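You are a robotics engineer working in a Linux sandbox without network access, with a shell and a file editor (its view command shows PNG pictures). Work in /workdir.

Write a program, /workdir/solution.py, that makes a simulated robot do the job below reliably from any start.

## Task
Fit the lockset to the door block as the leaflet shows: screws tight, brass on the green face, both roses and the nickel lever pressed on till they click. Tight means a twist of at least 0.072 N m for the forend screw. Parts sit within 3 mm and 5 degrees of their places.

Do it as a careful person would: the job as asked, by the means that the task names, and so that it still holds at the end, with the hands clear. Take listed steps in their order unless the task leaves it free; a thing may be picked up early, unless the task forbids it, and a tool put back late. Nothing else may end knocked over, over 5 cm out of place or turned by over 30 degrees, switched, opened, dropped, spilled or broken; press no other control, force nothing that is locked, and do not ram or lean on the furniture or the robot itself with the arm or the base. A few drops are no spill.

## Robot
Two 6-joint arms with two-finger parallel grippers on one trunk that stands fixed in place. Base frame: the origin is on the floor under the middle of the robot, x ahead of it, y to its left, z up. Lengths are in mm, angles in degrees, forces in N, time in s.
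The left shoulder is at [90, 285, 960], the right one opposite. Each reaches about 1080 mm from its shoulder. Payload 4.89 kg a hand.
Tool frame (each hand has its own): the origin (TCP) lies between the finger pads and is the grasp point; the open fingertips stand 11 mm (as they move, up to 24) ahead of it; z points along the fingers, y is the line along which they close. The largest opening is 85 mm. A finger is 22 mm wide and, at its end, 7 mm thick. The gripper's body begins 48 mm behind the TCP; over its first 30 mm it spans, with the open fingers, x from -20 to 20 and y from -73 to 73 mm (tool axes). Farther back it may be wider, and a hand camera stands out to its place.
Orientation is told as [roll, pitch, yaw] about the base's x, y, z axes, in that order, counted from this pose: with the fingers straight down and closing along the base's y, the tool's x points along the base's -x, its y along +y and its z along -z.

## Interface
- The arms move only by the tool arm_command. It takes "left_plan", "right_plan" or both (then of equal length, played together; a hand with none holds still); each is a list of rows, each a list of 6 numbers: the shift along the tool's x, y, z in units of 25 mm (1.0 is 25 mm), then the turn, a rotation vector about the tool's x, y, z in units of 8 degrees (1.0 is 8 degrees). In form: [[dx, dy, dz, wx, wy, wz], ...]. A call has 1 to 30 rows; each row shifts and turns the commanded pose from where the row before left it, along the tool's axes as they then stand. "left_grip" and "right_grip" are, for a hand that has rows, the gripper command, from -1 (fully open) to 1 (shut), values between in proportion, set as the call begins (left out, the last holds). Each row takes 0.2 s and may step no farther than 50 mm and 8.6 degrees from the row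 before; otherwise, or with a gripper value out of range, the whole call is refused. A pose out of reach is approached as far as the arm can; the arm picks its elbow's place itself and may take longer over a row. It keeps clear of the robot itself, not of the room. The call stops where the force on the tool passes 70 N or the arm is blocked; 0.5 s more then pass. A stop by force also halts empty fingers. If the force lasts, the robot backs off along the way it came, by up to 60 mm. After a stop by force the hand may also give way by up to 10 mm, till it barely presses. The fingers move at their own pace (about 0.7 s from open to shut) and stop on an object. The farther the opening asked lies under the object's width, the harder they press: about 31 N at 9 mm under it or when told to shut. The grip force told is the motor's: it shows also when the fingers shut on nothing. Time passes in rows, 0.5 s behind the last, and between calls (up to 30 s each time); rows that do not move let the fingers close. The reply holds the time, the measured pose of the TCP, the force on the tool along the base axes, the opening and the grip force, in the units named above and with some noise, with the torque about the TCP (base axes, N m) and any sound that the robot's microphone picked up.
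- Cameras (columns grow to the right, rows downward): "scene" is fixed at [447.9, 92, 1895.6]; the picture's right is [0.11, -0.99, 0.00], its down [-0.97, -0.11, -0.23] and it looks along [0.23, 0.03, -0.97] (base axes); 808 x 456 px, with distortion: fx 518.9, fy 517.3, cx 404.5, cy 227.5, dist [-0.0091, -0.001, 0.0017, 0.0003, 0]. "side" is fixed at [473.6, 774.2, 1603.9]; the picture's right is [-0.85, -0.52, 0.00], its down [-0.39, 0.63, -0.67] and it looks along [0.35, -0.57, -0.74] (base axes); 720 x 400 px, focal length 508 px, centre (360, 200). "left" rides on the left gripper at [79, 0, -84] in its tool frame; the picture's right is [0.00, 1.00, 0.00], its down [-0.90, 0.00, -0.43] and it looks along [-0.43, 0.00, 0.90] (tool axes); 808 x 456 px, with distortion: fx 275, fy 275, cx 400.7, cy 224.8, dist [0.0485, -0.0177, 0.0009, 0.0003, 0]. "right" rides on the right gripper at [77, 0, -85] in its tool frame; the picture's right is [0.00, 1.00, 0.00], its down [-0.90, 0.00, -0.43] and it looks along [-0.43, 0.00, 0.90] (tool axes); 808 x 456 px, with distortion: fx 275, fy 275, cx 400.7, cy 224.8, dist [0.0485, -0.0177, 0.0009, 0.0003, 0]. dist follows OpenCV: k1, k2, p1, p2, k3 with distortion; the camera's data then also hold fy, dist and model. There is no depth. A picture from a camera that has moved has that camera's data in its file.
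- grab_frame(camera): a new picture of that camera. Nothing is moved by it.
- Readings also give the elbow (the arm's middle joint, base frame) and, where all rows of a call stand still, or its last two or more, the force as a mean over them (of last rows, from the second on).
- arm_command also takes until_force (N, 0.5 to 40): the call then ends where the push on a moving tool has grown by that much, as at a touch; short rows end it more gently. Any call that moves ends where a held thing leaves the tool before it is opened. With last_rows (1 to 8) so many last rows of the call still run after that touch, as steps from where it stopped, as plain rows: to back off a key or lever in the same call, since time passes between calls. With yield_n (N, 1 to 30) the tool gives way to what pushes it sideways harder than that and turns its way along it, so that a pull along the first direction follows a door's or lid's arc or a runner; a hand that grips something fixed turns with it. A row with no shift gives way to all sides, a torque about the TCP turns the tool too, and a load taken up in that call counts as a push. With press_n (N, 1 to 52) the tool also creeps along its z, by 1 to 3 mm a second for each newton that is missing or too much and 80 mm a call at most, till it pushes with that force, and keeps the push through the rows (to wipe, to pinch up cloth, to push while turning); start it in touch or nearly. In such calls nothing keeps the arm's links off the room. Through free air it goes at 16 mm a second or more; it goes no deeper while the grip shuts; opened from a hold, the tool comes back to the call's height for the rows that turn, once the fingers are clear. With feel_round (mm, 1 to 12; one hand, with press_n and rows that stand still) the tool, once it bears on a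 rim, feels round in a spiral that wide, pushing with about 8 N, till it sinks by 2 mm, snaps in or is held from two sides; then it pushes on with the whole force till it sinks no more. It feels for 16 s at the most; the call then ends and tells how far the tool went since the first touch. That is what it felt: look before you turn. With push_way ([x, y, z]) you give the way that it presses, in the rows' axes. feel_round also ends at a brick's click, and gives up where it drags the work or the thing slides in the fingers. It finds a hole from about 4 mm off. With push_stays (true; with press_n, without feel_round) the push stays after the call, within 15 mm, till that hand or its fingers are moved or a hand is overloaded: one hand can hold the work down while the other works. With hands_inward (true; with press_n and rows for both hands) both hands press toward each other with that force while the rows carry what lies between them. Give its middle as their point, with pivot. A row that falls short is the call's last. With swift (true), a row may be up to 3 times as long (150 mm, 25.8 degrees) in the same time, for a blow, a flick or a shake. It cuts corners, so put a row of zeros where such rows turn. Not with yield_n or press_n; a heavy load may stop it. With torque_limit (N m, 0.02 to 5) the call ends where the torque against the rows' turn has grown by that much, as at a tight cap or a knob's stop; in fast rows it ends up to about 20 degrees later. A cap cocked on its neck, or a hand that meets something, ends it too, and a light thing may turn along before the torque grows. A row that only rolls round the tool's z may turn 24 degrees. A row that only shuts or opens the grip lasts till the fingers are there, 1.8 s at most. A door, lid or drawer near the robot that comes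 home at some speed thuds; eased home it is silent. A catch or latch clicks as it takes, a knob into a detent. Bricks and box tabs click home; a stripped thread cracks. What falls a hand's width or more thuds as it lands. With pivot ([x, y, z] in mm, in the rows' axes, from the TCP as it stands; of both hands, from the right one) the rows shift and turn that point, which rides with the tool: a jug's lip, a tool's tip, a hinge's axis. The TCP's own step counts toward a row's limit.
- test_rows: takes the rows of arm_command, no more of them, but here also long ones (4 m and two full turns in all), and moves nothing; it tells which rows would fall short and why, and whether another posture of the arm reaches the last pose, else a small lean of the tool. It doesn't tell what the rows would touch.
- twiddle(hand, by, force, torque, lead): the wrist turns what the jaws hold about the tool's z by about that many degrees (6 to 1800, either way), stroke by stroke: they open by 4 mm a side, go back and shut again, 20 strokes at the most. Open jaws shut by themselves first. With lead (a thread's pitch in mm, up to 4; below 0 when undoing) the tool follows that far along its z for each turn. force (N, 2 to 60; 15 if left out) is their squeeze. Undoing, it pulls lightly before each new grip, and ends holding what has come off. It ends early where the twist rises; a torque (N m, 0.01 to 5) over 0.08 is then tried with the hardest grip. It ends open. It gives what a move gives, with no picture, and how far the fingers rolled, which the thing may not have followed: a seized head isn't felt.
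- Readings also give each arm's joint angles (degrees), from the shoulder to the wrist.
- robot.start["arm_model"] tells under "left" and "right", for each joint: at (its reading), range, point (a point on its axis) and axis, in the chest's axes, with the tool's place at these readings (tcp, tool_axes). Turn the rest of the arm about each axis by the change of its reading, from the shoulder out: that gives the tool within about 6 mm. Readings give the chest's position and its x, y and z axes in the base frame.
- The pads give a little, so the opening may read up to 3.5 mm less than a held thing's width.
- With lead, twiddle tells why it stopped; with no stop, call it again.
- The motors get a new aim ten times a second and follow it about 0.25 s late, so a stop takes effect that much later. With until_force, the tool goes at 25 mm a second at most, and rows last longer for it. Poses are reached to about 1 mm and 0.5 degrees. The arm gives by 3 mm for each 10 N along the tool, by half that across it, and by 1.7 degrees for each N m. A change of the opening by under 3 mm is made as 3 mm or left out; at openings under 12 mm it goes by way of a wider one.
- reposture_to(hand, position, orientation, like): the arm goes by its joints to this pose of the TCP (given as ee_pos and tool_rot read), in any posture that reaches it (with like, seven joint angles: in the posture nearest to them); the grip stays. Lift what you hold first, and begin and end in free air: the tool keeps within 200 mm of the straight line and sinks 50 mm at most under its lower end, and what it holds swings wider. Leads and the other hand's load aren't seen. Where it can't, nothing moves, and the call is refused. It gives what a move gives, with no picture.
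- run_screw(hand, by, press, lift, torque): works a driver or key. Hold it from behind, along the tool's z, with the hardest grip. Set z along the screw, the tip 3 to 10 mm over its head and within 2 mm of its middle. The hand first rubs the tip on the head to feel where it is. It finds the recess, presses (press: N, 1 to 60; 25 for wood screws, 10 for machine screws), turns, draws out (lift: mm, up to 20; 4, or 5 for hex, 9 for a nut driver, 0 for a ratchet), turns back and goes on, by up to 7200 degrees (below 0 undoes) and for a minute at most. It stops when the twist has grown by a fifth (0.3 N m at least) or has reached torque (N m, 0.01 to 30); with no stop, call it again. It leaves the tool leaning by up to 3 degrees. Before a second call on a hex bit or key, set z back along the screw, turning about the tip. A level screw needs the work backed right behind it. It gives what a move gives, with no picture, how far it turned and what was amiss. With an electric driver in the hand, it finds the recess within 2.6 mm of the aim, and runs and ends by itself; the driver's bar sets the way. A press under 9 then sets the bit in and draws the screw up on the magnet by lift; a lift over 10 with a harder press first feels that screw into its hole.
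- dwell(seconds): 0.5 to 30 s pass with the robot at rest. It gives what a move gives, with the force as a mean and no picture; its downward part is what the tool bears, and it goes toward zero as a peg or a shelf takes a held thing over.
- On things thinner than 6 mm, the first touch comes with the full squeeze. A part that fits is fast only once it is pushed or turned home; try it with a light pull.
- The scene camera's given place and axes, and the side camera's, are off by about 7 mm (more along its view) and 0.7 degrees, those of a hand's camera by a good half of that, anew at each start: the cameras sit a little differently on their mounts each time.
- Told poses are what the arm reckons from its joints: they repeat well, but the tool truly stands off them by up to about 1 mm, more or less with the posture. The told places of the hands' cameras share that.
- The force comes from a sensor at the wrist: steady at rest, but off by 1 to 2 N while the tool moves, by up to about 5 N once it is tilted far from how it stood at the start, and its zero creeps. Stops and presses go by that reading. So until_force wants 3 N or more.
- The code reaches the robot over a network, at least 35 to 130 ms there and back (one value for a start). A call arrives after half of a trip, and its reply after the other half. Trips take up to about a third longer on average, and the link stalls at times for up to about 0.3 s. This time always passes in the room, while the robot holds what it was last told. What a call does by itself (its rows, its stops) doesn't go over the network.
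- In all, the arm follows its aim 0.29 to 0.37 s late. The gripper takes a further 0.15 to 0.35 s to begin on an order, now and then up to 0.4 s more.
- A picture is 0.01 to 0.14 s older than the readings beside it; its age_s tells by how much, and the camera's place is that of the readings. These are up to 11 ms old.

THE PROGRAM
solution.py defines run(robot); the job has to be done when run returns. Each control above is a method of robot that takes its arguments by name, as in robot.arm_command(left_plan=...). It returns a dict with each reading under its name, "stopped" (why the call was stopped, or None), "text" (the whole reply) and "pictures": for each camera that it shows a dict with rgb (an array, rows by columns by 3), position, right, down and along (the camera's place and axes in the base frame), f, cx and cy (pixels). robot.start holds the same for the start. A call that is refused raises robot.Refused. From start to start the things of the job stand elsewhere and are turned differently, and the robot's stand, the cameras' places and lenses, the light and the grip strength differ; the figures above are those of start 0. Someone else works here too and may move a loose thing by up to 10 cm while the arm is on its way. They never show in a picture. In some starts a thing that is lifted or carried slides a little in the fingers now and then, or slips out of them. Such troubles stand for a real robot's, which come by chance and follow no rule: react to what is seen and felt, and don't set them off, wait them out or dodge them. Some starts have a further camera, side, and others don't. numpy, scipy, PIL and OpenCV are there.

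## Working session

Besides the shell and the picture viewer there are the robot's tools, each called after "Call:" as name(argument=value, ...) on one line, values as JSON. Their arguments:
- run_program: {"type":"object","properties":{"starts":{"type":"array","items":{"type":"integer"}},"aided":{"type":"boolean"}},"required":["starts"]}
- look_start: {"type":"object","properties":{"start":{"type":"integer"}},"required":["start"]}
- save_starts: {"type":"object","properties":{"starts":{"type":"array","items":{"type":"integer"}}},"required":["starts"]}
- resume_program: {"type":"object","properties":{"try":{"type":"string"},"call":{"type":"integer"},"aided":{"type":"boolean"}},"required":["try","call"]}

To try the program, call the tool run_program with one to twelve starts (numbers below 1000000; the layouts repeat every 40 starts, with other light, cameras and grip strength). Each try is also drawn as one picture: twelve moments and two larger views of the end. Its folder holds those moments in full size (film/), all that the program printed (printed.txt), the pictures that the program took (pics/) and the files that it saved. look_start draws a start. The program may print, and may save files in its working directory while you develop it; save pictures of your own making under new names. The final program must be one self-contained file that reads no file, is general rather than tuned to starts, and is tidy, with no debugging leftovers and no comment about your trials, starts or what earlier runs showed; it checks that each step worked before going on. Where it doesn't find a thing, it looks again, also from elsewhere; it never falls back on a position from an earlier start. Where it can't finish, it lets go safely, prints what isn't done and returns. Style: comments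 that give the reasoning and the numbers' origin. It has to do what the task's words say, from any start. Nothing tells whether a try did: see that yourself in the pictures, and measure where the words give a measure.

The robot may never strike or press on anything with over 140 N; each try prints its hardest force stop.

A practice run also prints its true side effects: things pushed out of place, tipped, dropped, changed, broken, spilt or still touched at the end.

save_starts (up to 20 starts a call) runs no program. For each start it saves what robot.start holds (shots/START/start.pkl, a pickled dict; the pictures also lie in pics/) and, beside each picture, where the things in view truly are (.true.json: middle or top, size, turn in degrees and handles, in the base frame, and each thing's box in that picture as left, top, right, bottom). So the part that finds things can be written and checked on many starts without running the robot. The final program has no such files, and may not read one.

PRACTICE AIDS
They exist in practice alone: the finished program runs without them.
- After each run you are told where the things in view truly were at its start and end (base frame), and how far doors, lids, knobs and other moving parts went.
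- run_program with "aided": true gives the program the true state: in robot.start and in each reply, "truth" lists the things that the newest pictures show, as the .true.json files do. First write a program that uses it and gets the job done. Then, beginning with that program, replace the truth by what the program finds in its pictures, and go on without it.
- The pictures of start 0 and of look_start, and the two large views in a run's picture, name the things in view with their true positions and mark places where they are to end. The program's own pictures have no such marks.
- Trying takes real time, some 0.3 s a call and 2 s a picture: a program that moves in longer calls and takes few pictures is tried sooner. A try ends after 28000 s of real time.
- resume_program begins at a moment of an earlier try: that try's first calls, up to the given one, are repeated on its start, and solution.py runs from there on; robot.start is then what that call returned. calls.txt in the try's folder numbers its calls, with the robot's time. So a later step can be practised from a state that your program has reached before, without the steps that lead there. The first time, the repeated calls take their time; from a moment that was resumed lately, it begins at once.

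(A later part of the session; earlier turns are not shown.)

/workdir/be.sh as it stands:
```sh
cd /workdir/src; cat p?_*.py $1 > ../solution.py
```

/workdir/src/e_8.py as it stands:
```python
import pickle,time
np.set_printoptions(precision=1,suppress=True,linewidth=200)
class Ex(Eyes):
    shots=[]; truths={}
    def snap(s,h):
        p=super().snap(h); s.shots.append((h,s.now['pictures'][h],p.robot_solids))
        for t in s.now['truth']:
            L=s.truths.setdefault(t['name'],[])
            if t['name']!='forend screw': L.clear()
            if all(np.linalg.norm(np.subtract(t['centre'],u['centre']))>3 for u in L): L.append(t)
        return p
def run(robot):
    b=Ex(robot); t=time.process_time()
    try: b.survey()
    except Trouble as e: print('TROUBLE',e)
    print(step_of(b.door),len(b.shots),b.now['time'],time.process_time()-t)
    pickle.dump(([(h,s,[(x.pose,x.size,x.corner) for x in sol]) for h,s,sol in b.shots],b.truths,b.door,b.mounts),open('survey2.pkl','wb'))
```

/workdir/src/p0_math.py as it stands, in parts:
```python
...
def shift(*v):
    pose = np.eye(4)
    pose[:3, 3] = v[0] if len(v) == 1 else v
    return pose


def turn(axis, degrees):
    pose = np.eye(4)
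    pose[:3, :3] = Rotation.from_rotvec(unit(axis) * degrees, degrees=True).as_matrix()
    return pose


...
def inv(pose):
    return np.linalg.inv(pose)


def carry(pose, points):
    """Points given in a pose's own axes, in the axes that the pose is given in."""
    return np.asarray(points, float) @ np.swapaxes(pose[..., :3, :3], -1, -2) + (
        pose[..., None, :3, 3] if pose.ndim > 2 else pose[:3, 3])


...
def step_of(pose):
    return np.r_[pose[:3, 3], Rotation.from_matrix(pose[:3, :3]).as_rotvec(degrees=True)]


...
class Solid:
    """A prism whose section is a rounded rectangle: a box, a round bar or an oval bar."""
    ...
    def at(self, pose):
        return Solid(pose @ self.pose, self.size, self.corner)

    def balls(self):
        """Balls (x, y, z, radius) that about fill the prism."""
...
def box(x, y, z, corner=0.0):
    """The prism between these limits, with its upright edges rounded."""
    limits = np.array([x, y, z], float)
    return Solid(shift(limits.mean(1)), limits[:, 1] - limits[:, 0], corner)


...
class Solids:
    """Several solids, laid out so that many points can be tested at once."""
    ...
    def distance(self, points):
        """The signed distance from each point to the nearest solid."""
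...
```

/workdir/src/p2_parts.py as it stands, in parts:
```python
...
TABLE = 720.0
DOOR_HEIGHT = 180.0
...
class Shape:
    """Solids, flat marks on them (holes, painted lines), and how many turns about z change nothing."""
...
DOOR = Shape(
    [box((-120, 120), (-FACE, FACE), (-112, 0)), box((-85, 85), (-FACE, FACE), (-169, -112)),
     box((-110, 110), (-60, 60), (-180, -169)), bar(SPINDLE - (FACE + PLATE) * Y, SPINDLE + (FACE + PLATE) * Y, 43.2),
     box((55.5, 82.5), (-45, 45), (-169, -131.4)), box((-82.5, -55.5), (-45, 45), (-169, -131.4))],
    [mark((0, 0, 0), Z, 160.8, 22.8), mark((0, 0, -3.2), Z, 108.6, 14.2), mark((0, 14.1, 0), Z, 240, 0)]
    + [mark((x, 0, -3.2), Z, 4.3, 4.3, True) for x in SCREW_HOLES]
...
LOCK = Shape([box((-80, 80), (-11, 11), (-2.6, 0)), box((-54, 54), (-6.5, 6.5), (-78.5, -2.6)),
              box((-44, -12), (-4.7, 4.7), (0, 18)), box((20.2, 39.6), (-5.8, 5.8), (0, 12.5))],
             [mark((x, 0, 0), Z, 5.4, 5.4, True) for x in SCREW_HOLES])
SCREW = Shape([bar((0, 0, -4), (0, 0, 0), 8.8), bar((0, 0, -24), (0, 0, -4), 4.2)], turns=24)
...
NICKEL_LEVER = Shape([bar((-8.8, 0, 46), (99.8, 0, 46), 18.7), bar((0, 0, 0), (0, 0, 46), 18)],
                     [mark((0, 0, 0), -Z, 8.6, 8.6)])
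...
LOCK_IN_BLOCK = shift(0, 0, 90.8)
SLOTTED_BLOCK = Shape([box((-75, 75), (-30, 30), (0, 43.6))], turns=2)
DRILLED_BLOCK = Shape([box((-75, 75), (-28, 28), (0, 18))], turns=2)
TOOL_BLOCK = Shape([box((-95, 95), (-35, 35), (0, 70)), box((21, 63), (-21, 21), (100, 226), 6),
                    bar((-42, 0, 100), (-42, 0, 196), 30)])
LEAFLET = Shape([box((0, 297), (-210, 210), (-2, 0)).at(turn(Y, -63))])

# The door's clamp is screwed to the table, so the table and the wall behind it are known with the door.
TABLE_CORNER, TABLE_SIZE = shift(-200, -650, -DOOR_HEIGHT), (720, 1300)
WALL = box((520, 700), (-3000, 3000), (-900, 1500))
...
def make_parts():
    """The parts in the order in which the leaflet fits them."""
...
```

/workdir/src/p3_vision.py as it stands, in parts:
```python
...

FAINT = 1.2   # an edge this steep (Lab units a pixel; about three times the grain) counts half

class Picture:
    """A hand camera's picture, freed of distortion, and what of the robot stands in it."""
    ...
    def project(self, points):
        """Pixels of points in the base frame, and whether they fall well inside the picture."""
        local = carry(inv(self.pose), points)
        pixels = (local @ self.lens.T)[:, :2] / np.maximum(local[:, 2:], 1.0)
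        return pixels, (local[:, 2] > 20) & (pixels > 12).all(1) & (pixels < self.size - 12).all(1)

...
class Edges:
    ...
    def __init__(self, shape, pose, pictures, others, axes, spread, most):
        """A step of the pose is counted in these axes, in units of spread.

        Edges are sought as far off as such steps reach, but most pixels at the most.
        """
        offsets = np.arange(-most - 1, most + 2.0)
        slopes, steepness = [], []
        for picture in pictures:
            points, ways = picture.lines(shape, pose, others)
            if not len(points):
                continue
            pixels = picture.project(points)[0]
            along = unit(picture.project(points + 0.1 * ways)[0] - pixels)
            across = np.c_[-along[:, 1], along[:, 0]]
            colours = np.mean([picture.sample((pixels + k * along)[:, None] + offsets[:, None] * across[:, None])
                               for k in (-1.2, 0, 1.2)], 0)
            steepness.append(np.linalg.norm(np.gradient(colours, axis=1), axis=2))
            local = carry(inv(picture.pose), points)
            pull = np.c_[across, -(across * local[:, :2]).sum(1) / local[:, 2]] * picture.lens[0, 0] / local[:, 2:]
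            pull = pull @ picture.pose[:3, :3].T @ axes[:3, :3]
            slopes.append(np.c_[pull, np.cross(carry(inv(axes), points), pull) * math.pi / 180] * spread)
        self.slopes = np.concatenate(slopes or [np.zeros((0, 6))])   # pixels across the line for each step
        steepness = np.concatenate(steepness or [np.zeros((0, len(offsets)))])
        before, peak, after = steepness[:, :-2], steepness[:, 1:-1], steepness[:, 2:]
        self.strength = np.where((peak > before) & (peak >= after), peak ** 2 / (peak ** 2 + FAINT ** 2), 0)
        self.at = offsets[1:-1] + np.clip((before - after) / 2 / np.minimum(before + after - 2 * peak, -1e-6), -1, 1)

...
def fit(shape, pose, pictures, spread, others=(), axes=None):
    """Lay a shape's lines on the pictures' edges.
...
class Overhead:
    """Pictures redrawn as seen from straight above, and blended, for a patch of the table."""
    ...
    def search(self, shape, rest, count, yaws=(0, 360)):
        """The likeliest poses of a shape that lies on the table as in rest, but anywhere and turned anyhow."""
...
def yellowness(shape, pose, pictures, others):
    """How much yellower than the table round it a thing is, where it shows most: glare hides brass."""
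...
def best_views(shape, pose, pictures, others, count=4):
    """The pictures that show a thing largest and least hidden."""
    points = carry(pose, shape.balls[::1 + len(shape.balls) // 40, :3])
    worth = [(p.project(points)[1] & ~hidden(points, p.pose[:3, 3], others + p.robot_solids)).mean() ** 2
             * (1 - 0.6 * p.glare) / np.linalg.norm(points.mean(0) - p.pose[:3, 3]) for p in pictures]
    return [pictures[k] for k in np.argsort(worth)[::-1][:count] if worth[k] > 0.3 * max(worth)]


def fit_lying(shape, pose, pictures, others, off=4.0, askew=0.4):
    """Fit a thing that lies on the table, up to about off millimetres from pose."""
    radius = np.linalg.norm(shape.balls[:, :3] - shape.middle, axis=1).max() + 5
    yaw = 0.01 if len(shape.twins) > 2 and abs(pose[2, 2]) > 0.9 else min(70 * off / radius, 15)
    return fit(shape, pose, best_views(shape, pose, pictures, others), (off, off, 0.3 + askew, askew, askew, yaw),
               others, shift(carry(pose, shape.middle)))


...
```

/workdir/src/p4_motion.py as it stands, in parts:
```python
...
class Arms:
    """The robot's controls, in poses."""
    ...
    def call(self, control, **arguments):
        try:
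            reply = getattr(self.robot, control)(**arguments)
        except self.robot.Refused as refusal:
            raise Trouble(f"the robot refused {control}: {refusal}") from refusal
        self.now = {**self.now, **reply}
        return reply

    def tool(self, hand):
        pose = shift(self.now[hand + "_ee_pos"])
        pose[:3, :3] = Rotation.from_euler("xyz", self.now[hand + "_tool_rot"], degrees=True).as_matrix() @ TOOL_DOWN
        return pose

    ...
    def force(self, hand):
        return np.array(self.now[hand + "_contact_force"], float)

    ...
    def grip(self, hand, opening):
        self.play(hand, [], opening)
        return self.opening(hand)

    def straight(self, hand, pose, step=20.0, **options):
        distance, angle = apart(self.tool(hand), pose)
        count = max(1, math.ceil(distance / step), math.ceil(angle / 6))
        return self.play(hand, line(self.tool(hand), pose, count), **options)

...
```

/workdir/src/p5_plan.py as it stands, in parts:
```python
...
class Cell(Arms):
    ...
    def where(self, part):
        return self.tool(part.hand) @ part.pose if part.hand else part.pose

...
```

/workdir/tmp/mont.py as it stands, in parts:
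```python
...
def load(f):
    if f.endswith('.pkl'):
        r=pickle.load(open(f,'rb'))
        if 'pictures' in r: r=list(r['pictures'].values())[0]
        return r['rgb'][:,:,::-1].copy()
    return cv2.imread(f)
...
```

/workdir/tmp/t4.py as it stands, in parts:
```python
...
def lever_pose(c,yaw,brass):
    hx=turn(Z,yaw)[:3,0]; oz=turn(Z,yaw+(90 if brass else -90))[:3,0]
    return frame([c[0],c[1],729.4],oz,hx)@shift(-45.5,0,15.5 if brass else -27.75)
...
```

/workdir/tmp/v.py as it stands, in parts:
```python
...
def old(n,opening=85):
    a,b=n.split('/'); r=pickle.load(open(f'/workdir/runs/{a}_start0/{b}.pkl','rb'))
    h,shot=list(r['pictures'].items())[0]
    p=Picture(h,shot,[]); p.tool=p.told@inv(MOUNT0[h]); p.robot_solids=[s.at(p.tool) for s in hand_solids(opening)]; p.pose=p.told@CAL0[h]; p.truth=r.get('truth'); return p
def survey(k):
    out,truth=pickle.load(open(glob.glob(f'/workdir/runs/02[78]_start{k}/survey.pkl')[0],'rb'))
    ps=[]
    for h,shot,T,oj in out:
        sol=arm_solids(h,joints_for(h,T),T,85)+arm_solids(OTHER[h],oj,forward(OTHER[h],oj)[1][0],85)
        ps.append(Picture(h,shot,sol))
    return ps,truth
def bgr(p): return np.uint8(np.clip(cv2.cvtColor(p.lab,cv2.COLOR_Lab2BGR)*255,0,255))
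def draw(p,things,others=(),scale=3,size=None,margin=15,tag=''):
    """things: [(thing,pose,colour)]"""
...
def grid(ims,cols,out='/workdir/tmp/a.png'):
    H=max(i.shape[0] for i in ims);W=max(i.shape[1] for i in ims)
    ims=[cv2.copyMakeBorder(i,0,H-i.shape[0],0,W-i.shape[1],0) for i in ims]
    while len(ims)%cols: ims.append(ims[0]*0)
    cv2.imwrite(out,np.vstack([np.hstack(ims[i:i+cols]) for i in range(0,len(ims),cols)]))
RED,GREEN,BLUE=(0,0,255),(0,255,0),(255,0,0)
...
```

Call:
run_program(starts=[15,34], aided=true)

```text
start 15: the program ran to its end; ended at 101 s after 39 calls; force stops 0; side effects: none; picture: runs/029_start15/film.png
truly, at the start (base frame, mm): mortise lock middle [833.0, 502.0, 780.0], turned -88.0 degrees; brass lever middle [737.0, 643.0, 729.0], turned -18.0 degrees; thumbturn cylinder middle [937.0, 413.0, 757.0], turned -143.0 degrees; forend screw middle [625.0, 185.0, 723.0], turned -81.0 degrees; forend screw middle [810.0, 253.0, 723.0], turned 180.0 degrees; brass rose middle [902.0, 744.0, 725.0], turned 173.0 degrees; nickel rose middle [668.0, 66.0, 725.0], turned -69.0 degrees; nickel lever middle [757.0, 56.0, 729.0], turned -94.0 degrees
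truly, at the end (base frame, mm): mortise lock middle [833.0, 502.0, 780.0], turned -88.0 degrees; brass lever middle [737.0, 643.0, 729.0], turned -18.0 degrees; thumbturn cylinder middle [937.0, 413.0, 757.0], turned -143.0 degrees; forend screw middle [625.0, 185.0, 723.0], turned -81.0 degrees; forend screw middle [810.0, 253.0, 723.0], turned 180.0 degrees; brass rose middle [902.0, 744.0, 725.0], turned 173.0 degrees; nickel rose middle [668.0, 66.0, 725.0], turned -69.0 degrees; nickel lever middle [757.0, 56.0, 729.0], turned -94.0 degrees; cross screwdriver middle [941.0, 124.0, 821.0], turned -87.0 degrees; electric cross screwdriver middle [937.0, 207.0, 879.0], turned -87.0 degrees; way bar (green end pushed in: it drives in; red: o middle [932.0, 207.0, 828.0], slid to 5.0 (shut -5.0, open 5.0); tool block middle [940.0, 165.0, 755.0], turned -87.0 degrees; electric cross screwdriver shaft middle [937.0, 208.0, 775.0], turned to -0.0 degrees (shut 0.0, open 360.0)
truly, parts that move: way bar (green end pushed in: it drives in; red: o slides from -5 (shut) to 5 (open) mm: 5 at the start, 5 to 5 on the way, 5 at the end; electric cross screwdriver shaft turns from 0 (shut) to 360 (open) degrees: -0 at the start, -0 to -0 on the way, -0 at the end
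[769.8 380.  900.4   0.    0.   -0.1] 16 101.4 5.938170141

start 34: the program ran to its end; ended at 105 s after 36 calls; force stops 0; side effects: none; picture: runs/029_start34/film.png
truly, at the start (base frame, mm): mortise lock middle [988.0, 148.0, 780.0], turned -168.0 degrees; brass lever middle [858.0, 255.0, 729.0], turned -47.0 degrees; thumbturn cylinder middle [751.0, 33.0, 757.0], turned -27.0 degrees; forend screw middle [812.0, -56.0, 723.0], turned -99.0 degrees; forend screw middle [773.0, -41.0, 723.0], turned -43.0 degrees; brass rose middle [1107.0, 273.0, 725.0], turned 78.0 degrees; nickel rose middle [645.0, -77.0, 725.0], turned 33.0 degrees; nickel lever middle [457.0, -103.0, 729.0], turned -98.0 degrees; cross screwdriver middle [680.0, -245.0, 821.0], turned -147.0 degrees; electric cross screwdriver middle [750.0, -198.0, 879.0], turned -147.0 degrees; way bar (green end pushed in: it drives in; red: o middle [747.0, -194.0, 828.0], slid to 5.0 (shut -5.0, open 5.0)
truly, at the end (base frame, mm): mortise lock middle [988.0, 148.0, 780.0], turned -168.0 degrees; brass lever middle [858.0, 255.0, 729.0], turned -47.0 degrees; thumbturn cylinder middle [751.0, 33.0, 757.0], turned -27.0 degrees; forend screw middle [812.0, -56.0, 723.0], turned -99.0 degrees; forend screw middle [773.0, -41.0, 723.0], turned -43.0 degrees; brass rose middle [1107.0, 273.0, 725.0], turned 78.0 degrees; nickel rose middle [645.0, -77.0, 725.0], turned 33.0 degrees; nickel lever middle [457.0, -103.0, 729.0], turned -98.0 degrees; cross screwdriver middle [680.0, -245.0, 821.0], turned -147.0 degrees; electric cross screwdriver middle [750.0, -198.0, 879.0], turned -147.0 degrees; way bar (green end pushed in: it drives in; red: o middle [747.0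, -194.0, 828.0], slid to 5.0 (shut -5.0, open 5.0); tool block middle [715.0, -222.0, 755.0], turned -147.0 degrees; drilled block middle [622.0, 14.0, 729.0], turned -135.0 degrees; electric cross screwdriver shaft middle [750.0, -198.0, 775.0], turned to -0.0 degrees (shut 0.0, open 360.0)
truly, parts that move: way bar (green end pushed in: it drives in; red: o slides from -5 (shut) to 5 (open) mm: 5 at the start, 5 to 5 on the way, 5 at the end; electric cross screwdriver shaft turns from 0 (shut) to 360 (open) degrees: -0 at the start, -0 to -0 on the way, -0 at the end
[813.2  77.6 900.    0.    0.  -45.1] 16 105.1 6.128470462999999
```

```bash
cd /workdir && cat >> src/p3_vision.py <<'E'


def candidates(shape, rests, pictures, others, patch, brass=None, yaws=(0, 360)):
    """The places on a patch (a corner and a size) where a thing may lie, the likeliest first."""
    overhead = Overhead(pictures, *patch, others, 1.5 if shape is SCREW else 2.0)
    solid, found = Solids(others), []
    for rest in rests:
        poses = overhead.search(shape, rest, 6, yaws)
        if shape is SCREW or len(shape.twins) == 1 and yaws == (0, 360):
            # From above, one end may be taken for the other.
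            middles = [carry(pose, shape.middle) for pose in poses[:3]]
            poses += [shift(middle) @ turn(Z, 180) @ shift(-middle) @ pose for middle, pose in zip(middles, poses)]
        for pose in poses:
            seen = fit_lying(shape, pose, pictures, others, 4.0 if shape is not LEAFLET else 10.0)
            apart_from_others = solid.distance(carry(seen.pose, shape.balls[:, :3])).min() > 0
            if seen.share > 0.3 and apart_from_others and (brass is None or brass == (yellowness(
                    shape, seen.pose, best_views(shape, seen.pose, pictures, others), others) > 12)):
                found.append(seen)
    return sorted(found, key=lambda seen: -seen.share)
E
cat >> tmp/v.py <<'E'
CEN={'brass lever':(45.5,0,-15.5),'nickel lever':(45.5,0,27.75),'thumbturn cylinder':(0,0,-9),'mortise lock':(0,0,-30.3),'forend screw':(0,0,-12),'brass rose':(0,0,5),'nickel rose':(0,0,5),'leaflet':(96,0,0)}
def survey2(f):
    out,truth,D,m=pickle.load(open(f,'rb')); ps=[]
    for h,shot,sol in out:
        p=Picture(h,shot,[Solid(*x) for x in sol]); p.pose=p.told@m[h]; ps.append(p)
    return ps,truth,D
def anysurvey(k):
    f=sorted(glob.glob(f'/workdir/runs/*_start{k}/survey2.pkl'))
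    if f: return survey2(f[-1])
    ps,truth=survey(k); D,m=pickle.load(open('/workdir/tmp/cal28.pkl','rb'))[k]
    for p in ps: p.pose=p.told@m[p.hand]
    return ps,truth,D
E
cat > tmp/t7.py <<'E'
from v import *
parts=make_parts()
for k in [int(a) for a in sys.argv[1:]]:
    ps,truth,D=anysurvey(k); t0=time.time()
    others=DOOR.at(D); out=f'{k}:'; found=[]; all_=(D@TABLE_CORNER,TABLE_SIZE)
    jobs=[('leaflet',LEAFLET,[np.eye(4)],None),('tool block',TOOL_BLOCK,[np.eye(4)],None),('mortise lock',Shape(LOCK.solids+SLOTTED_BLOCK.at(inv(LOCK_IN_BLOCK)),LOCK.marks),[LOCK_IN_BLOCK],None),('drilled block',DRILLED_BLOCK,[np.eye(4)],None)]
    jobs+=[(parts[i].name,parts[i].shape,parts[i].rests[:2 if i>5 else 1],parts[i].brass) for i in (6,7,5,3,4,1,2)]
    for name,shape,rests,brass in jobs:
        c=candidates(shape,rests,ps,others,(D@shift(120,-150,-180),(385,790)),yaws=(-35,35)) if name=='leaflet' else candidates(shape,rests,ps,others,all_,brass)
        if not c: out+=f' {name} NONE'; continue
        f=c[0]; cen=carry(f.pose,CEN.get(name,(0,0,0)))
        nxt=[x.share for x in c if np.linalg.norm(carry(x.pose,shape.middle)-carry(f.pose,shape.middle))>30]+[0]
        e=min([np.linalg.norm(cen[:2]-t['centre'][:2]) for t in truth.get(name,[])],default=-1)
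        out+=f" {name[:2]}{name.split()[-1][:2]} {100*f.share:.0f}/{100*nxt[0]:.0f}"+(f" E{e:.0f}" if e>2.5 else '')
        others=others+shape.at(f.pose); found.append((shape,f.pose,RED))
    print(out,round(time.time()-t0),flush=True)
E
cd tmp && export OMP_NUM_THREADS=1 OPENBLAS_NUM_THREADS=1; (python t7.py 15 34 10 11 12 13 > o1 &  python t7.py 14 16 18 28 32 35 > o2; wait); cat o1 o2
```

```text
15: lele 84/39 E5 tobl 73/36 molo 84/35 drbl 95/53 brle 83/49 nile 54/49 brro 94/38 niro 88/48 thcy 78/42 fosc 82/80 fosc 80/40 18
34: lele 73/0 E13 tobl 69/32 molo 89/35 drbl 90/50 brle 82/44 nile 72/54 brro 87/0 niro 87/46 thcy 76/47 fosc 85/83 fosc 83/0 16
10: lele 86/62 tobl 67/34 molo 87/34 drbl 93/54 brle 80/55 nile 51/50 E407 brro 87/0 niro 89/36 thcy 78/42 fosc 80/77 fosc 77/0 12
11: lele 90/57 tobl 66/0 molo 83/0 drbl 89/44 brle 85/46 nile 58/47 brro 89/0 niro 85/50 thcy 75/43 fosc 79/78 fosc 78/0 11
12: lele 84/0 tobl 68/34 molo 86/30 drbl 93/57 brle 84/38 nile 52/50 E4 brro 94/0 niro 85/47 thcy 78/37 fosc 75/74 fosc 74/0 12
13: lele 63/0 E19 tobl 76/32 molo 82/31 drbl 91/67 brle 77/31 nile 63/56 brro 86/0 niro 92/44 thcy 76/46 fosc 82/72 fosc 72/0 12
14: lele 84/0 tobl 68/0 molo 79/0 drbl 86/38 brle 79/37 nile 51/48 brro 90/0 niro 85/59 thcy 73/41 fosc 78/76 fosc 76/0 14
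16: lele 66/0 E41 tobl 67/35 molo 85/41 drbl 91/55 brle 84/59 nile 61/55 brro 90/0 niro 85/51 thcy 75/46 fosc 81/80 fosc 80/58 11
18: lele 88/0 tobl 52/31 molo 84/33 drbl 85/49 brle 77/40 nile 64/40 brro 78/31 niro 87/45 thcy 73/57 fosc 78/76 fosc 76/0 13
28: lele 88/0 tobl 70/32 molo 86/31 drbl 94/49 brle 88/33 nile 67/46 brro 91/30 niro 89/50 thcy 77/45 fosc 81/79 fosc 79/0 11
32: lele 32/30 E154 tobl 74/31 molo 86/36 drbl 96/52 brle 51/0 E408 nile 61/60 E907 brro 94/61 niro 52/35 E569 thcy 75/42 fosc 82/80 fosc 80/49 12
35: lele 90/0 tobl 65/32 molo 87/34 drbl 95/56 brle 86/45 nile 64/48 brro 94/0 niro 90/41 thcy 79/36 fosc 87/82 fosc 82/0 12
```

```bash
cd /workdir/tmp && cat > t8.py <<'E'
from v import *
parts=make_parts(); ims=[]; cache={}
for k in (15,10,12,14):
    ps,truth,D=anysurvey(k); others=DOOR.at(D); all_=(D@TABLE_CORNER,TABLE_SIZE)
    jobs=[('leaflet',LEAFLET,[np.eye(4)],None),('tool block',TOOL_BLOCK,[np.eye(4)],None),('mortise lock',Shape(LOCK.solids+SLOTTED_BLOCK.at(inv(LOCK_IN_BLOCK)),LOCK.marks),[LOCK_IN_BLOCK],None),('drilled block',DRILLED_BLOCK,[np.eye(4)],None)]
    jobs+=[(parts[i].name,parts[i].shape,parts[i].rests,parts[i].brass) for i in (6,7)]
    for name,shape,rests,brass in jobs:
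        c=candidates(shape,rests,ps,others,(D@shift(120,-150,-180),(385,790)),yaws=(-35,35)) if name=='leaflet' else candidates(shape,rests,ps,others,all_,brass)
        if name!='nickel lever': others=others+shape.at(c[0].pose)
    tc=truth['nickel lever'][0]['centre']; near=lambda f:np.linalg.norm(carry(f.pose,CEN[name])-tc)<15
    good=[f for f in c if near(f)][0]; bad=[f for f in c if not near(f)][0]
    for p in best_views(shape,good.pose,ps,others)[:4]: ims.append(draw(p,[(shape,good.pose,RED)],others,size=(260,200),tag=f'{k} {good.share:.2f}'))
    while len(ims)%6!=4: ims.append(ims[-1]*0)
    for p in (best_views(shape,bad.pose,ps,others)*2)[:2]: ims.append(draw(p,[(shape,bad.pose,RED)],others,size=(260,200),tag=f'bad {bad.share:.2f}'))
grid(ims,6)
E
python t8.py
```

```text
(no output)
```

View /workdir/tmp/a.png

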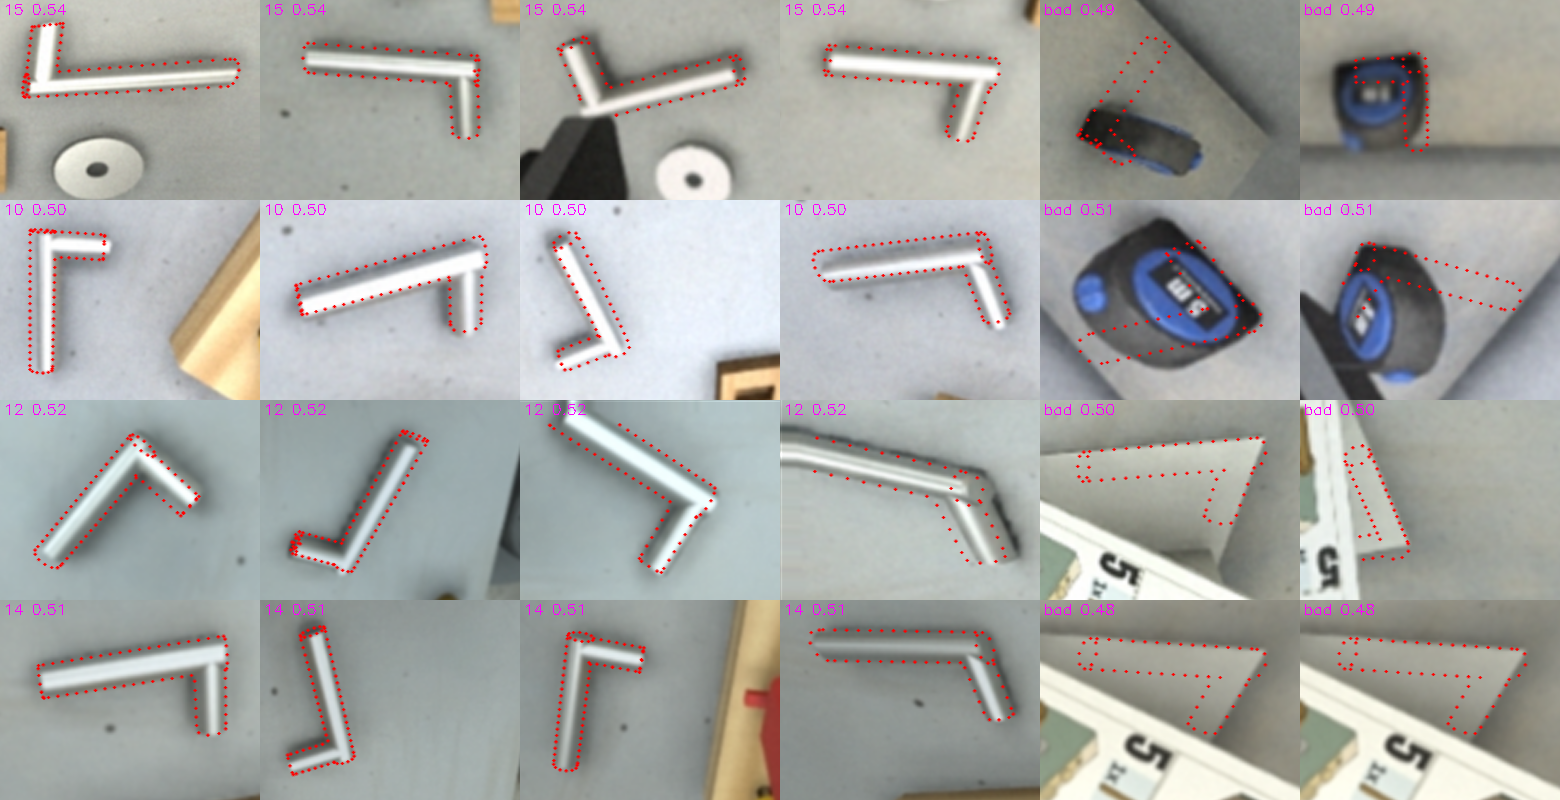

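```bash
cd /workdir && python - <<'E'
s=open('src/p2_parts.py').read()
s=s.replace("LEAFLET = Shape([box((0, 297), (-210, 210), (-2, 0)).at(turn(Y, -63))])","LEAFLET = Shape([box((0, 297), (-210, 210), (-2, 0)).at(turn(Y, -63)), box((2, 193), (-210, 210), (0, 1))])")
s=s.replace("TABLE_CORNER, TABLE_SIZE = shift(-200, -650, -DOOR_HEIGHT), (720, 1300)","TABLE_CORNER, TABLE_SIZE = shift(-200, -650, -DOOR_HEIGHT), (560, 1300)  # less the strip by the wall")
open('src/p2_parts.py','w').write(s)
s=open('src/p3_vision.py').read()
s=s.replace('''        self.strength = np.where((peak > before) & (peak >= after), peak ** 2 / (peak ** 2 + FAINT ** 2), 0)
''','''        # Highlights and shadows fade over several pixels, while a true edge stands out from its flanks.
        flanks = np.pad(peak, ((0, 0), (3, 3)), mode="edge")
        sharp = np.maximum(peak - SHARP * np.minimum(flanks[:, :-6], flanks[:, 6:]), 0)
        self.strength = np.where((peak > before) & (peak >= after), sharp ** 2 / (sharp ** 2 + FAINT ** 2), 0)
''').replace("FAINT = 1.2 ","SHARP = 1.0\nFAINT = 1.2 ")
open('src/p3_vision.py','w').write(s)
E
cat > tmp/t9.py <<'E'
import v
from v import *
from t4 import lever_pose
# nickel lever in single close pictures: scatter about the pose from all
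ps=[old('008/'+n) for n in 'nl1 nl2 nl3 nl4 nl5 nl6'.split()]
P=lever_pose((690,-228),-52,0); rng=np.random.default_rng(0)
SV={k:anysurvey(k) for k in (15,10,12,14)}
for v.SHARP,v.FAINT in ((0,1.2),(0,0.7),(1,1.2),(1,0.7),(1,0.45)):
    P=fit_lying(NICKEL_LEVER,P,ps,[]).pose; e=[];sh=[];bad=[]
    for p in ps:
        for i in range(5):
            f=fit_lying(NICKEL_LEVER,shift(*rng.normal(0,3,2),0)@P,[p],[]); e.append(np.linalg.norm(carry(f.pose,NICKEL_LEVER.balls[:,:3])-carry(P,NICKEL_LEVER.balls[:,:3]),axis=1).max()); sh.append(f.share)
            f=fit_lying(NICKEL_LEVER,shift(*rng.normal(0,1,2)*10+(35,40),0)@P,[p],[]); bad.append(f.share)
    out=''
    for k,(qs,truth,D) in SV.items():
        t=truth['nickel lever'][0]; Q=lever_pose(t['centre'],t['yaw'],0); f=fit_lying(NICKEL_LEVER,Q,qs,DOOR.at(D)); out+=f" {f.share:.2f} e{np.linalg.norm(carry(f.pose,CEN['nickel lever'])-t['centre']):.1f}"
    print(v.SHARP,v.FAINT,np.percentile(e,[50,80,100]),np.percentile(sh,[0,50]),np.percentile(bad,[50,90,100]),out)
E
cd tmp; python t9.py
```

```text
0 1.2 [0.95 1.93 7.01] [0.   0.69] [0.11 0.16 0.29]  0.55 e3.5 0.52 e3.1 0.53 e1.9 0.51 e1.7
0 0.7 [1.05 2.03 3.53] [0.  0.8] [0.2  0.33 0.36]  0.57 e3.2 0.55 e3.0 0.60 e2.0 0.58 e1.7
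1 1.2 [1.36 2.41 5.32] [0.   0.58] [0.06 0.1  0.14]  0.51 e6.8 0.46 e7.3 0.46 e4.5 0.38 e1.8
1 0.7 [1.18 1.78 3.93] [0.  0.7] [0.11 0.16 0.25]  0.56 e6.8 0.49 e3.5 0.49 e3.1 0.45 e1.4
1 0.45 [1.58 2.03 4.22] [0.   0.76] [0.15 0.24 0.43]  0.59 e6.8 0.53 e6.8 0.50 e3.3 0.49 e1.4
```

```bash
cd /workdir && python - <<'E'
s=open('src/p3_vision.py').read()
a=s.index("        # Highlights and shadows fade"); b=s.index("        self.at = offsets")
s=s[:a]+"        self.strength = np.where((peak > before) & (peak >= after), peak ** 2 / (peak ** 2 + FAINT ** 2), 0)\n"+s[b:]
s=s.replace("SHARP = 1.0\nFAINT = 1.2 ","FAINT = 1.0 ")
open('src/p3_vision.py','w').write(s)
E
tail -14 runs/020_start0/calls.txt | cut -c1-170; grep -E "^(in1|rolled|fine|in2)" runs/020_start0/printed.txt | cut -c1-150
```

```text
180 442.6 s arm_command
181 444.1 s arm_command
182 445.4 s arm_command
183 446.7 s arm_command
184 448.0 s arm_command
185 448.1 s grab_frame
186 450.2 s arm_command
187 452.9 s arm_command
188 454.2 s arm_command
189 455.5 s arm_command
190 456.8 s arm_command
191 456.9 s grab_frame
192 461.4 s arm_command
193 461.6 s grab_frame
fine l [793.7 293.4 849.8] ('err', array([ 0. ,  0.5, -0.4]), array([ 0.9, -0.2,  0.4])) F [ 0.4  0.8 -3.2] op 18.7 t 448.0 
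in1 l [792.4 269.6 849.7]  F [ 0.2  0.8 -3.6] op 18.7 t 450.2 
fine l [800.5 269.6 852.8] ('err', array([-0.1, -0.1, -0.1]), array([ 0. ,  0. , -0.2])) F [-1.3  0.1 -4.4] op 18.7 t 456.8 
rolled l [800.5 269.6 852.8]  F [-1.3  0.1 -4.4] op 18.7 t 456.8 
in2 l [801.1 203.2 853.3]  F [-1.1  1.3 -3.1] op 18.7 t 461.4 stopped in row 19 (left hand): TOUCH
```

```bash
cd /workdir && cat > src/e_9.py <<'E'
import pickle,time
np.set_printoptions(precision=1,suppress=True,linewidth=200)
def run(robot):
    b=Arms(robot); h='left'; D=shift(770.7,130.8,900); p=make_parts()[6]; G=D@p.home
    inh=inv(b.tool(h))@G@shift(0,0,66.6)@turn(Z,50 if (G@turn(Z,50))[0,0]>0 else -50)
    def rel(t):
        print(t,step_of(inv(G)@b.tool(h)@inh),b.force(h),[(x['centre'],x['yaw'],x['tilt']) for x in b.call('grab_frame',camera=h)['truth'] if x['name']=='brass lever'])
    b.straight(h,shift(-Y*72)@b.tool(h),step=4,until_force=6); rel('in')
    b.grip(h,35); b.straight(h,b.tool(h)@shift(0,0,-40)); b.call('dwell',seconds=3); rel('released')
E
sh be.sh e_9.py
```

```text
(no output)
```

Call:
resume_program(try="020_start0", call=186, aided=true)

```text
start 0: the program ran to its end; ended at 458 s after 6 calls; force stops 0; side effects: none; picture: runs/030_start0/film.png
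truly, at the start (base frame, mm): mortise lock middle [842.0, 338.0, 780.0], turned -79.0 degrees; brass lever middle [664.0, 379.0, 729.0], turned 12.0 degrees; thumbturn cylinder middle [620.0, 72.0, 757.0], turned 157.0 degrees; forend screw middle [749.0, -122.0, 723.0], turned -146.0 degrees; forend screw middle [746.0, 236.0, 723.0], turned 109.0 degrees; brass rose middle [661.0, 219.0, 725.0], turned -175.0 degrees; nickel rose middle [882.0, 12.0, 725.0], turned 80.0 degrees; nickel lever middle [690.0, -228.0, 729.0], turned -52.0 degrees; drilled block middle [680.0, -50.0, 729.0], turned -90.0 degrees; electric cross screwdriver middle [918.0, -172.0, 879.0], turned -69.0 degrees
truly, at the end (base frame, mm): mortise lock middle [770.0, 130.0, 869.0], turned -90.0 degrees; brass lever middle [808.0, 203.0, 788.0], turned -67.0 degrees; thumbturn cylinder middle [743.0, 117.0, 842.0], turned -90.0 degrees; forend screw middle [838.0, 130.0, 892.0], turned 89.0 degrees; forend screw middle [746.0, 236.0, 723.0], turned 109.0 degrees; brass rose middle [800.0, 157.0, 843.0], turned 0.0 degrees; nickel rose middle [800.0, 103.0, 843.0], turned 0.0 degrees; nickel lever middle [690.0, -228.0, 729.0], turned -52.0 degrees; slotted block middle [842.0, 338.0, 742.0], turned -79.0 degrees; drilled block middle [680.0, -50.0, 729.0], turned -90.0 degrees; leaflet middle [1122.0, 318.0, 853.0], turned -87.0 degrees
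truly, parts that move: way bar (green end pushed in: it drives in; red: o slides from -5 (shut) to 5 (open) mm: 5 at the start, 5 to 5 on the way, 5 at the end; electric cross screwdriver shaft turns from 0 (shut) to 360 (open) degrees: -0 at the start, -0 to -0 on the way, -0 at the end
in [  0.3  -0.3  61.5  -0.   -0.1 -50. ] [ 0.8  1.7 -4. ] [([835.0, 208.0, 814.0], -1.0, 89)]
released [-25.   30.7  61.7  -0.   -0.1 -50. ] [ 0.3  0.8 -0.9] [([808.0, 203.0, 788.0], -67.0, 78)]
```

```bash
cd /workdir/tmp && cat > t10.py <<'E'
from v import *
ps,truth,D=anysurvey(15)
t=truth['leaflet'][0]; L=shift(*t['centre'][:2],720)@turn(Z,t['yaw']+90)@shift(-96,0,0)
L=fit_lying(LEAFLET,L,ps,DOOR.at(D),6).pose@turn(Y,-63)
s=json.load(open('/workdir/shots/2/pics/000_scene.json')) if 0 else None
best=None
for k in (2,3,10,12,14,20,29,38):
    S=pickle.load(open(f'/workdir/shots/{k}/start.pkl','rb'))
im=cv2.imread('/workdir/shots/38/pics/000_scene.png')
src=np.float32([[-4,167],[222,118],[283,305],[85,388]]); W,H=1400,990
a=cv2.warpPerspective(im,cv2.getPerspectiveTransform(src,np.float32([[0,0],[W,0],[W,H],[0,H]])),(W,H),flags=cv2.INTER_CUBIC)
p=best_views(LEAFLET,L@turn(Y,63),ps,DOOR.at(D),1)[0]
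u,v_=np.meshgrid(np.linspace(210,-210,1400),np.linspace(140,0,466)); px=p.project(carry(L,np.c_[v_.ravel(),u.ravel(),0*u.ravel()]))[0].reshape(*u.shape,2)
b=cv2.remap(bgr(p),np.float32(px),None,cv2.INTER_CUBIC)
grid([a[500:],b],1)
E
python t10.py; ls /workdir/pics | head -20
```

```text
(no output)
```

View /workdir/tmp/a.png

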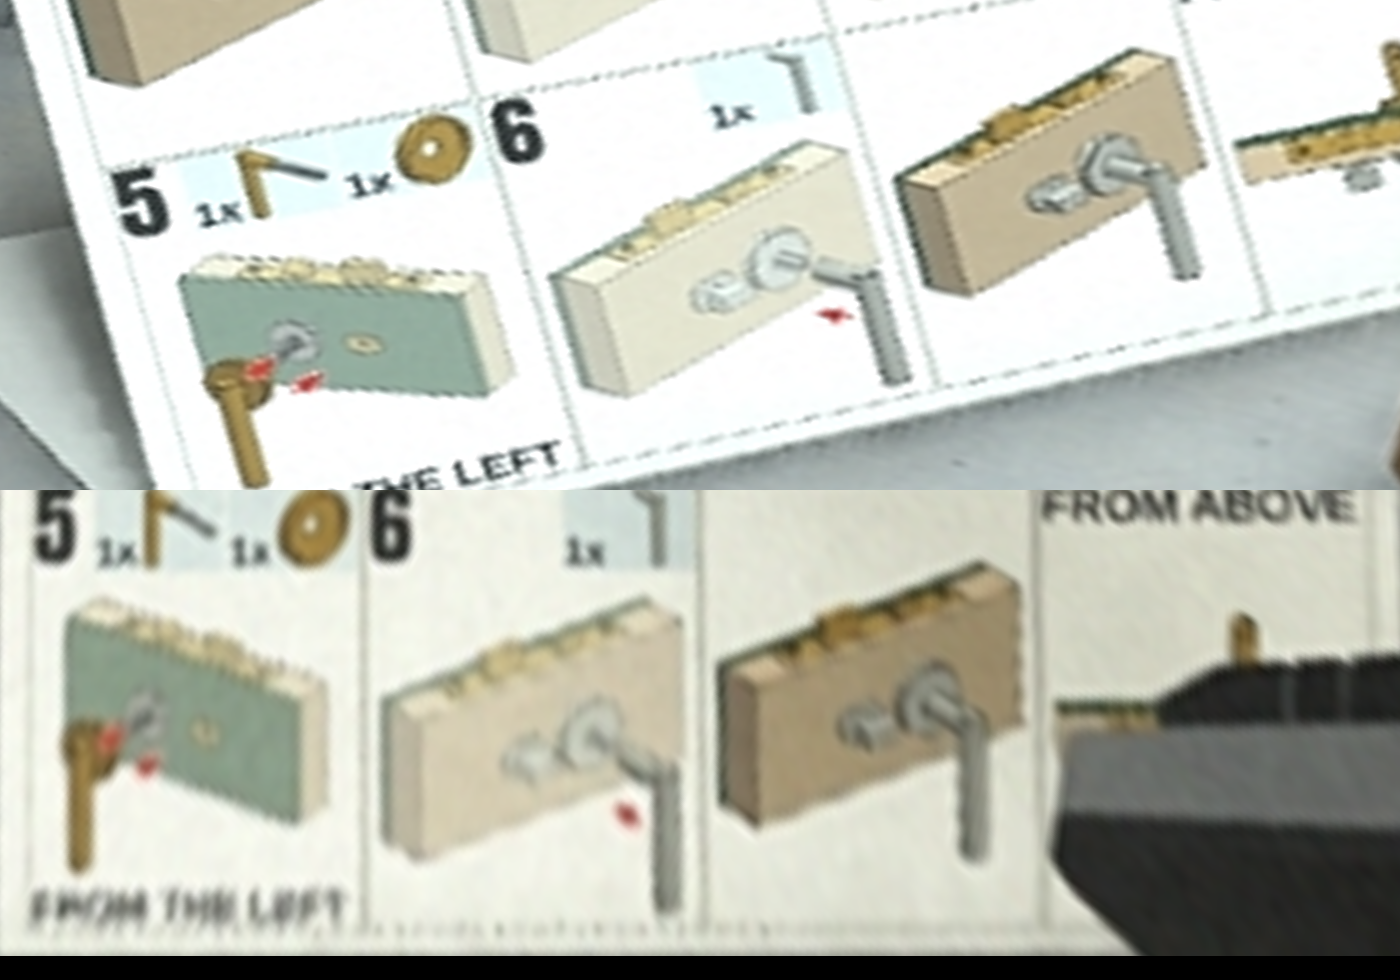

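```bash
cd /workdir
cd tmp && cat > t11.py <<'E'
from v import *
R=pickle.load(open('cal28.pkl','rb')); L={}
for k in range(40):
    S=pickle.load(open(f'/workdir/shots/{k}/start.pkl','rb'))
    truth={}
    def add(t):
        l=truth.setdefault(t['name'],[])
        if not l or t['name']=='forend screw' and all(np.linalg.norm(np.subtract(t['centre'],u['centre']))>3 for u in l): l.append(t)
    for f in glob.glob(f'/workdir/shots/{k}/pics/*.true.json'):
        for t in json.load(open(f))['things']: add(t)
    if k in R:
        D=R[k][0]
        for n,ts in pickle.load(open(glob.glob(f'/workdir/runs/02[78]_start{k}/survey.pkl')[0],'rb'))[1].items():
            if n!='forend screw' or len(truth.get(n,[]))<2: [add(t) for t in ts]
    else:
        ps=[Picture(h,s,[]) for h,s in S['pictures'].items()]; fs=[]
        for p in ps:
            for P in Overhead([p],shift(450,-450,TABLE),(750,1200),[]).search(DOOR,shift(0,0,180),2):
                for a in (0,180):
                    f=fit(DOOR,P@turn(Z,a),[p],(8,8,5,.7,.7,3)); fs.append((f.share*(f.count>200),f.pose))
        sh,P=max(fs,key=lambda x:x[0]); yaw=math.degrees(math.atan2(P[1,0],P[0,0])); x,y=P[:2,3]
        if abs(yaw)<5: D=shift(720+50*round((x-720)/50),30.4+50*round((y-30)/50),900)
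        else: D=shift(x,y,900)@turn(Z,yaw)
        if sh<0.7 or np.linalg.norm(D[:2,3]-P[:2,3])>14: print('??',k,sh,x,y,yaw)
    L[k]=D,truth
    t=truth.get('mortise lock',[None])[0]; c=carry(inv(D),t['centre']); yaw=step_of(D)[5]
    B=shift(*c[:2],0)@turn(Z,t['yaw']+90-yaw); sol=Solids(SLOTTED_BLOCK.at(B))
    gap=lambda a,b: sol.distance(np.array([[30,y,30] for y in np.arange(a,b)])).min()-9.4
    print(f"{k}:D{D[0,3]:.0f},{D[1,3]:.0f},{yaw:.0f} B{c[0]:.0f},{c[1]:.0f},{(t['yaw']+90-yaw+180)%360-180:.0f} g{gap(78,79):.0f}/{gap(78,142):.0f}/{gap(78,172):.0f}",[n for n in CEN if n!='leaflet' and len(truth.get(n,[]))<1+(n=='forend screw')] or '',end=' | ' if k%3<2 else '\n')
pickle.dump(L,open('layouts.pkl','wb'))
E
python t11.py
```

```text
0:D771,131,0 B71,207,11 g80/18/-12  | 1:D770,-122,-0 B85,199,8 g73/11/-19  | 2:D770,81,-0 B91,134,-2 g18/-23/-23 
3:D720,30,-0 B78,229,11 g100/38/8  | 4:D770,81,0 B97,144,-1 g28/-18/-18  | 5:D720,31,-0 B106,205,-5 g94/31/1 
6:D770,31,0 B98,146,-4 g33/-18/-18  | 7:D770,30,-0 B92,117,-7 g7/-23/-23  | 8:D820,30,-0 B96,178,-15 g74/14/-15 
9:D770,80,0 B76,237,32 g84/21/-8  | 10:D721,31,0 B82,210,-6 g98/35/5  | 11:D719,81,0 B91,177,25 g31/-14/-23 
12:D720,31,0 B82,131,11 g3/-23/-23  | 13:D770,-20,0 B106,201,-1 g84/21/-8  | 14:D770,-21,0 B88,178,-1 g62/-1/-23 
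15:D770,380,-0 B63,122,2 g3/-23/-23  | 16:D771,-19,0 B67,151,-2 g35/-23/-23  | 17:D770,80,0 B87,131,-9 g21/-23/-23 
18:D812,220,-45 B49,119,-4 g3/-23/-23  | 19:D770,80,0 B103,188,-20 g89/29/1  | 20:D770,80,0 B85,204,-28 g97/42/15 
21:D770,-20,0 B75,163,20 g25/-23/-23  | ?? 22 0.45230978239194375 518.4866434023063 172.62228873338387 -89.1777975790667
22:D518,173,-89 B5,353,82 g188/125/95  | 23:D820,-20,0 B100,172,7 g45/-11/-15 
24:D720,130,0 B40,136,-5 g19/-23/-23  | 25:D770,80,0 B103,126,0 g8/-11/-11  | 26:D770,-70,0 B87,139,5 g16/-23/-23 
27:D720,30,0 B87,229,-26 g121/64/37  | 28:D720,230,0 B104,210,7 g84/21/-6  | 29:D820,80,0 B72,189,-9 g76/14/-15 
30:D770,130,0 B93,227,30 g77/16/-2  | 31:D720,130,0 B78,187,13 g56/-6/-23  | 32:D720,331,0 B69,135,-5 g21/-23/-23 
?? 33 0.8368541836449563 755.2549984895469 38.88201386271062 -0.1278738380951251
33:D770,30,0 B9,124,-12 g1/-23/-23  | 34:D813,77,-45 B74,174,-33 g65/12/-13  | 35:D812,149,-45 B90,149,-1 g32/-23/-23 
36:D770,-20,0 B82,175,-2 g59/-4/-23  | 37:D720,130,0 B47,125,-16 g10/-23/-23  | 38:D770,130,0 B71,192,-11 g80/18/-11 
?? 39 0.8832795070803239 709.4893900205416 1.497342149509878 0.43479662795902935
39:D720,-20,0 B96,192,-37 g91/41/17  | 
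```

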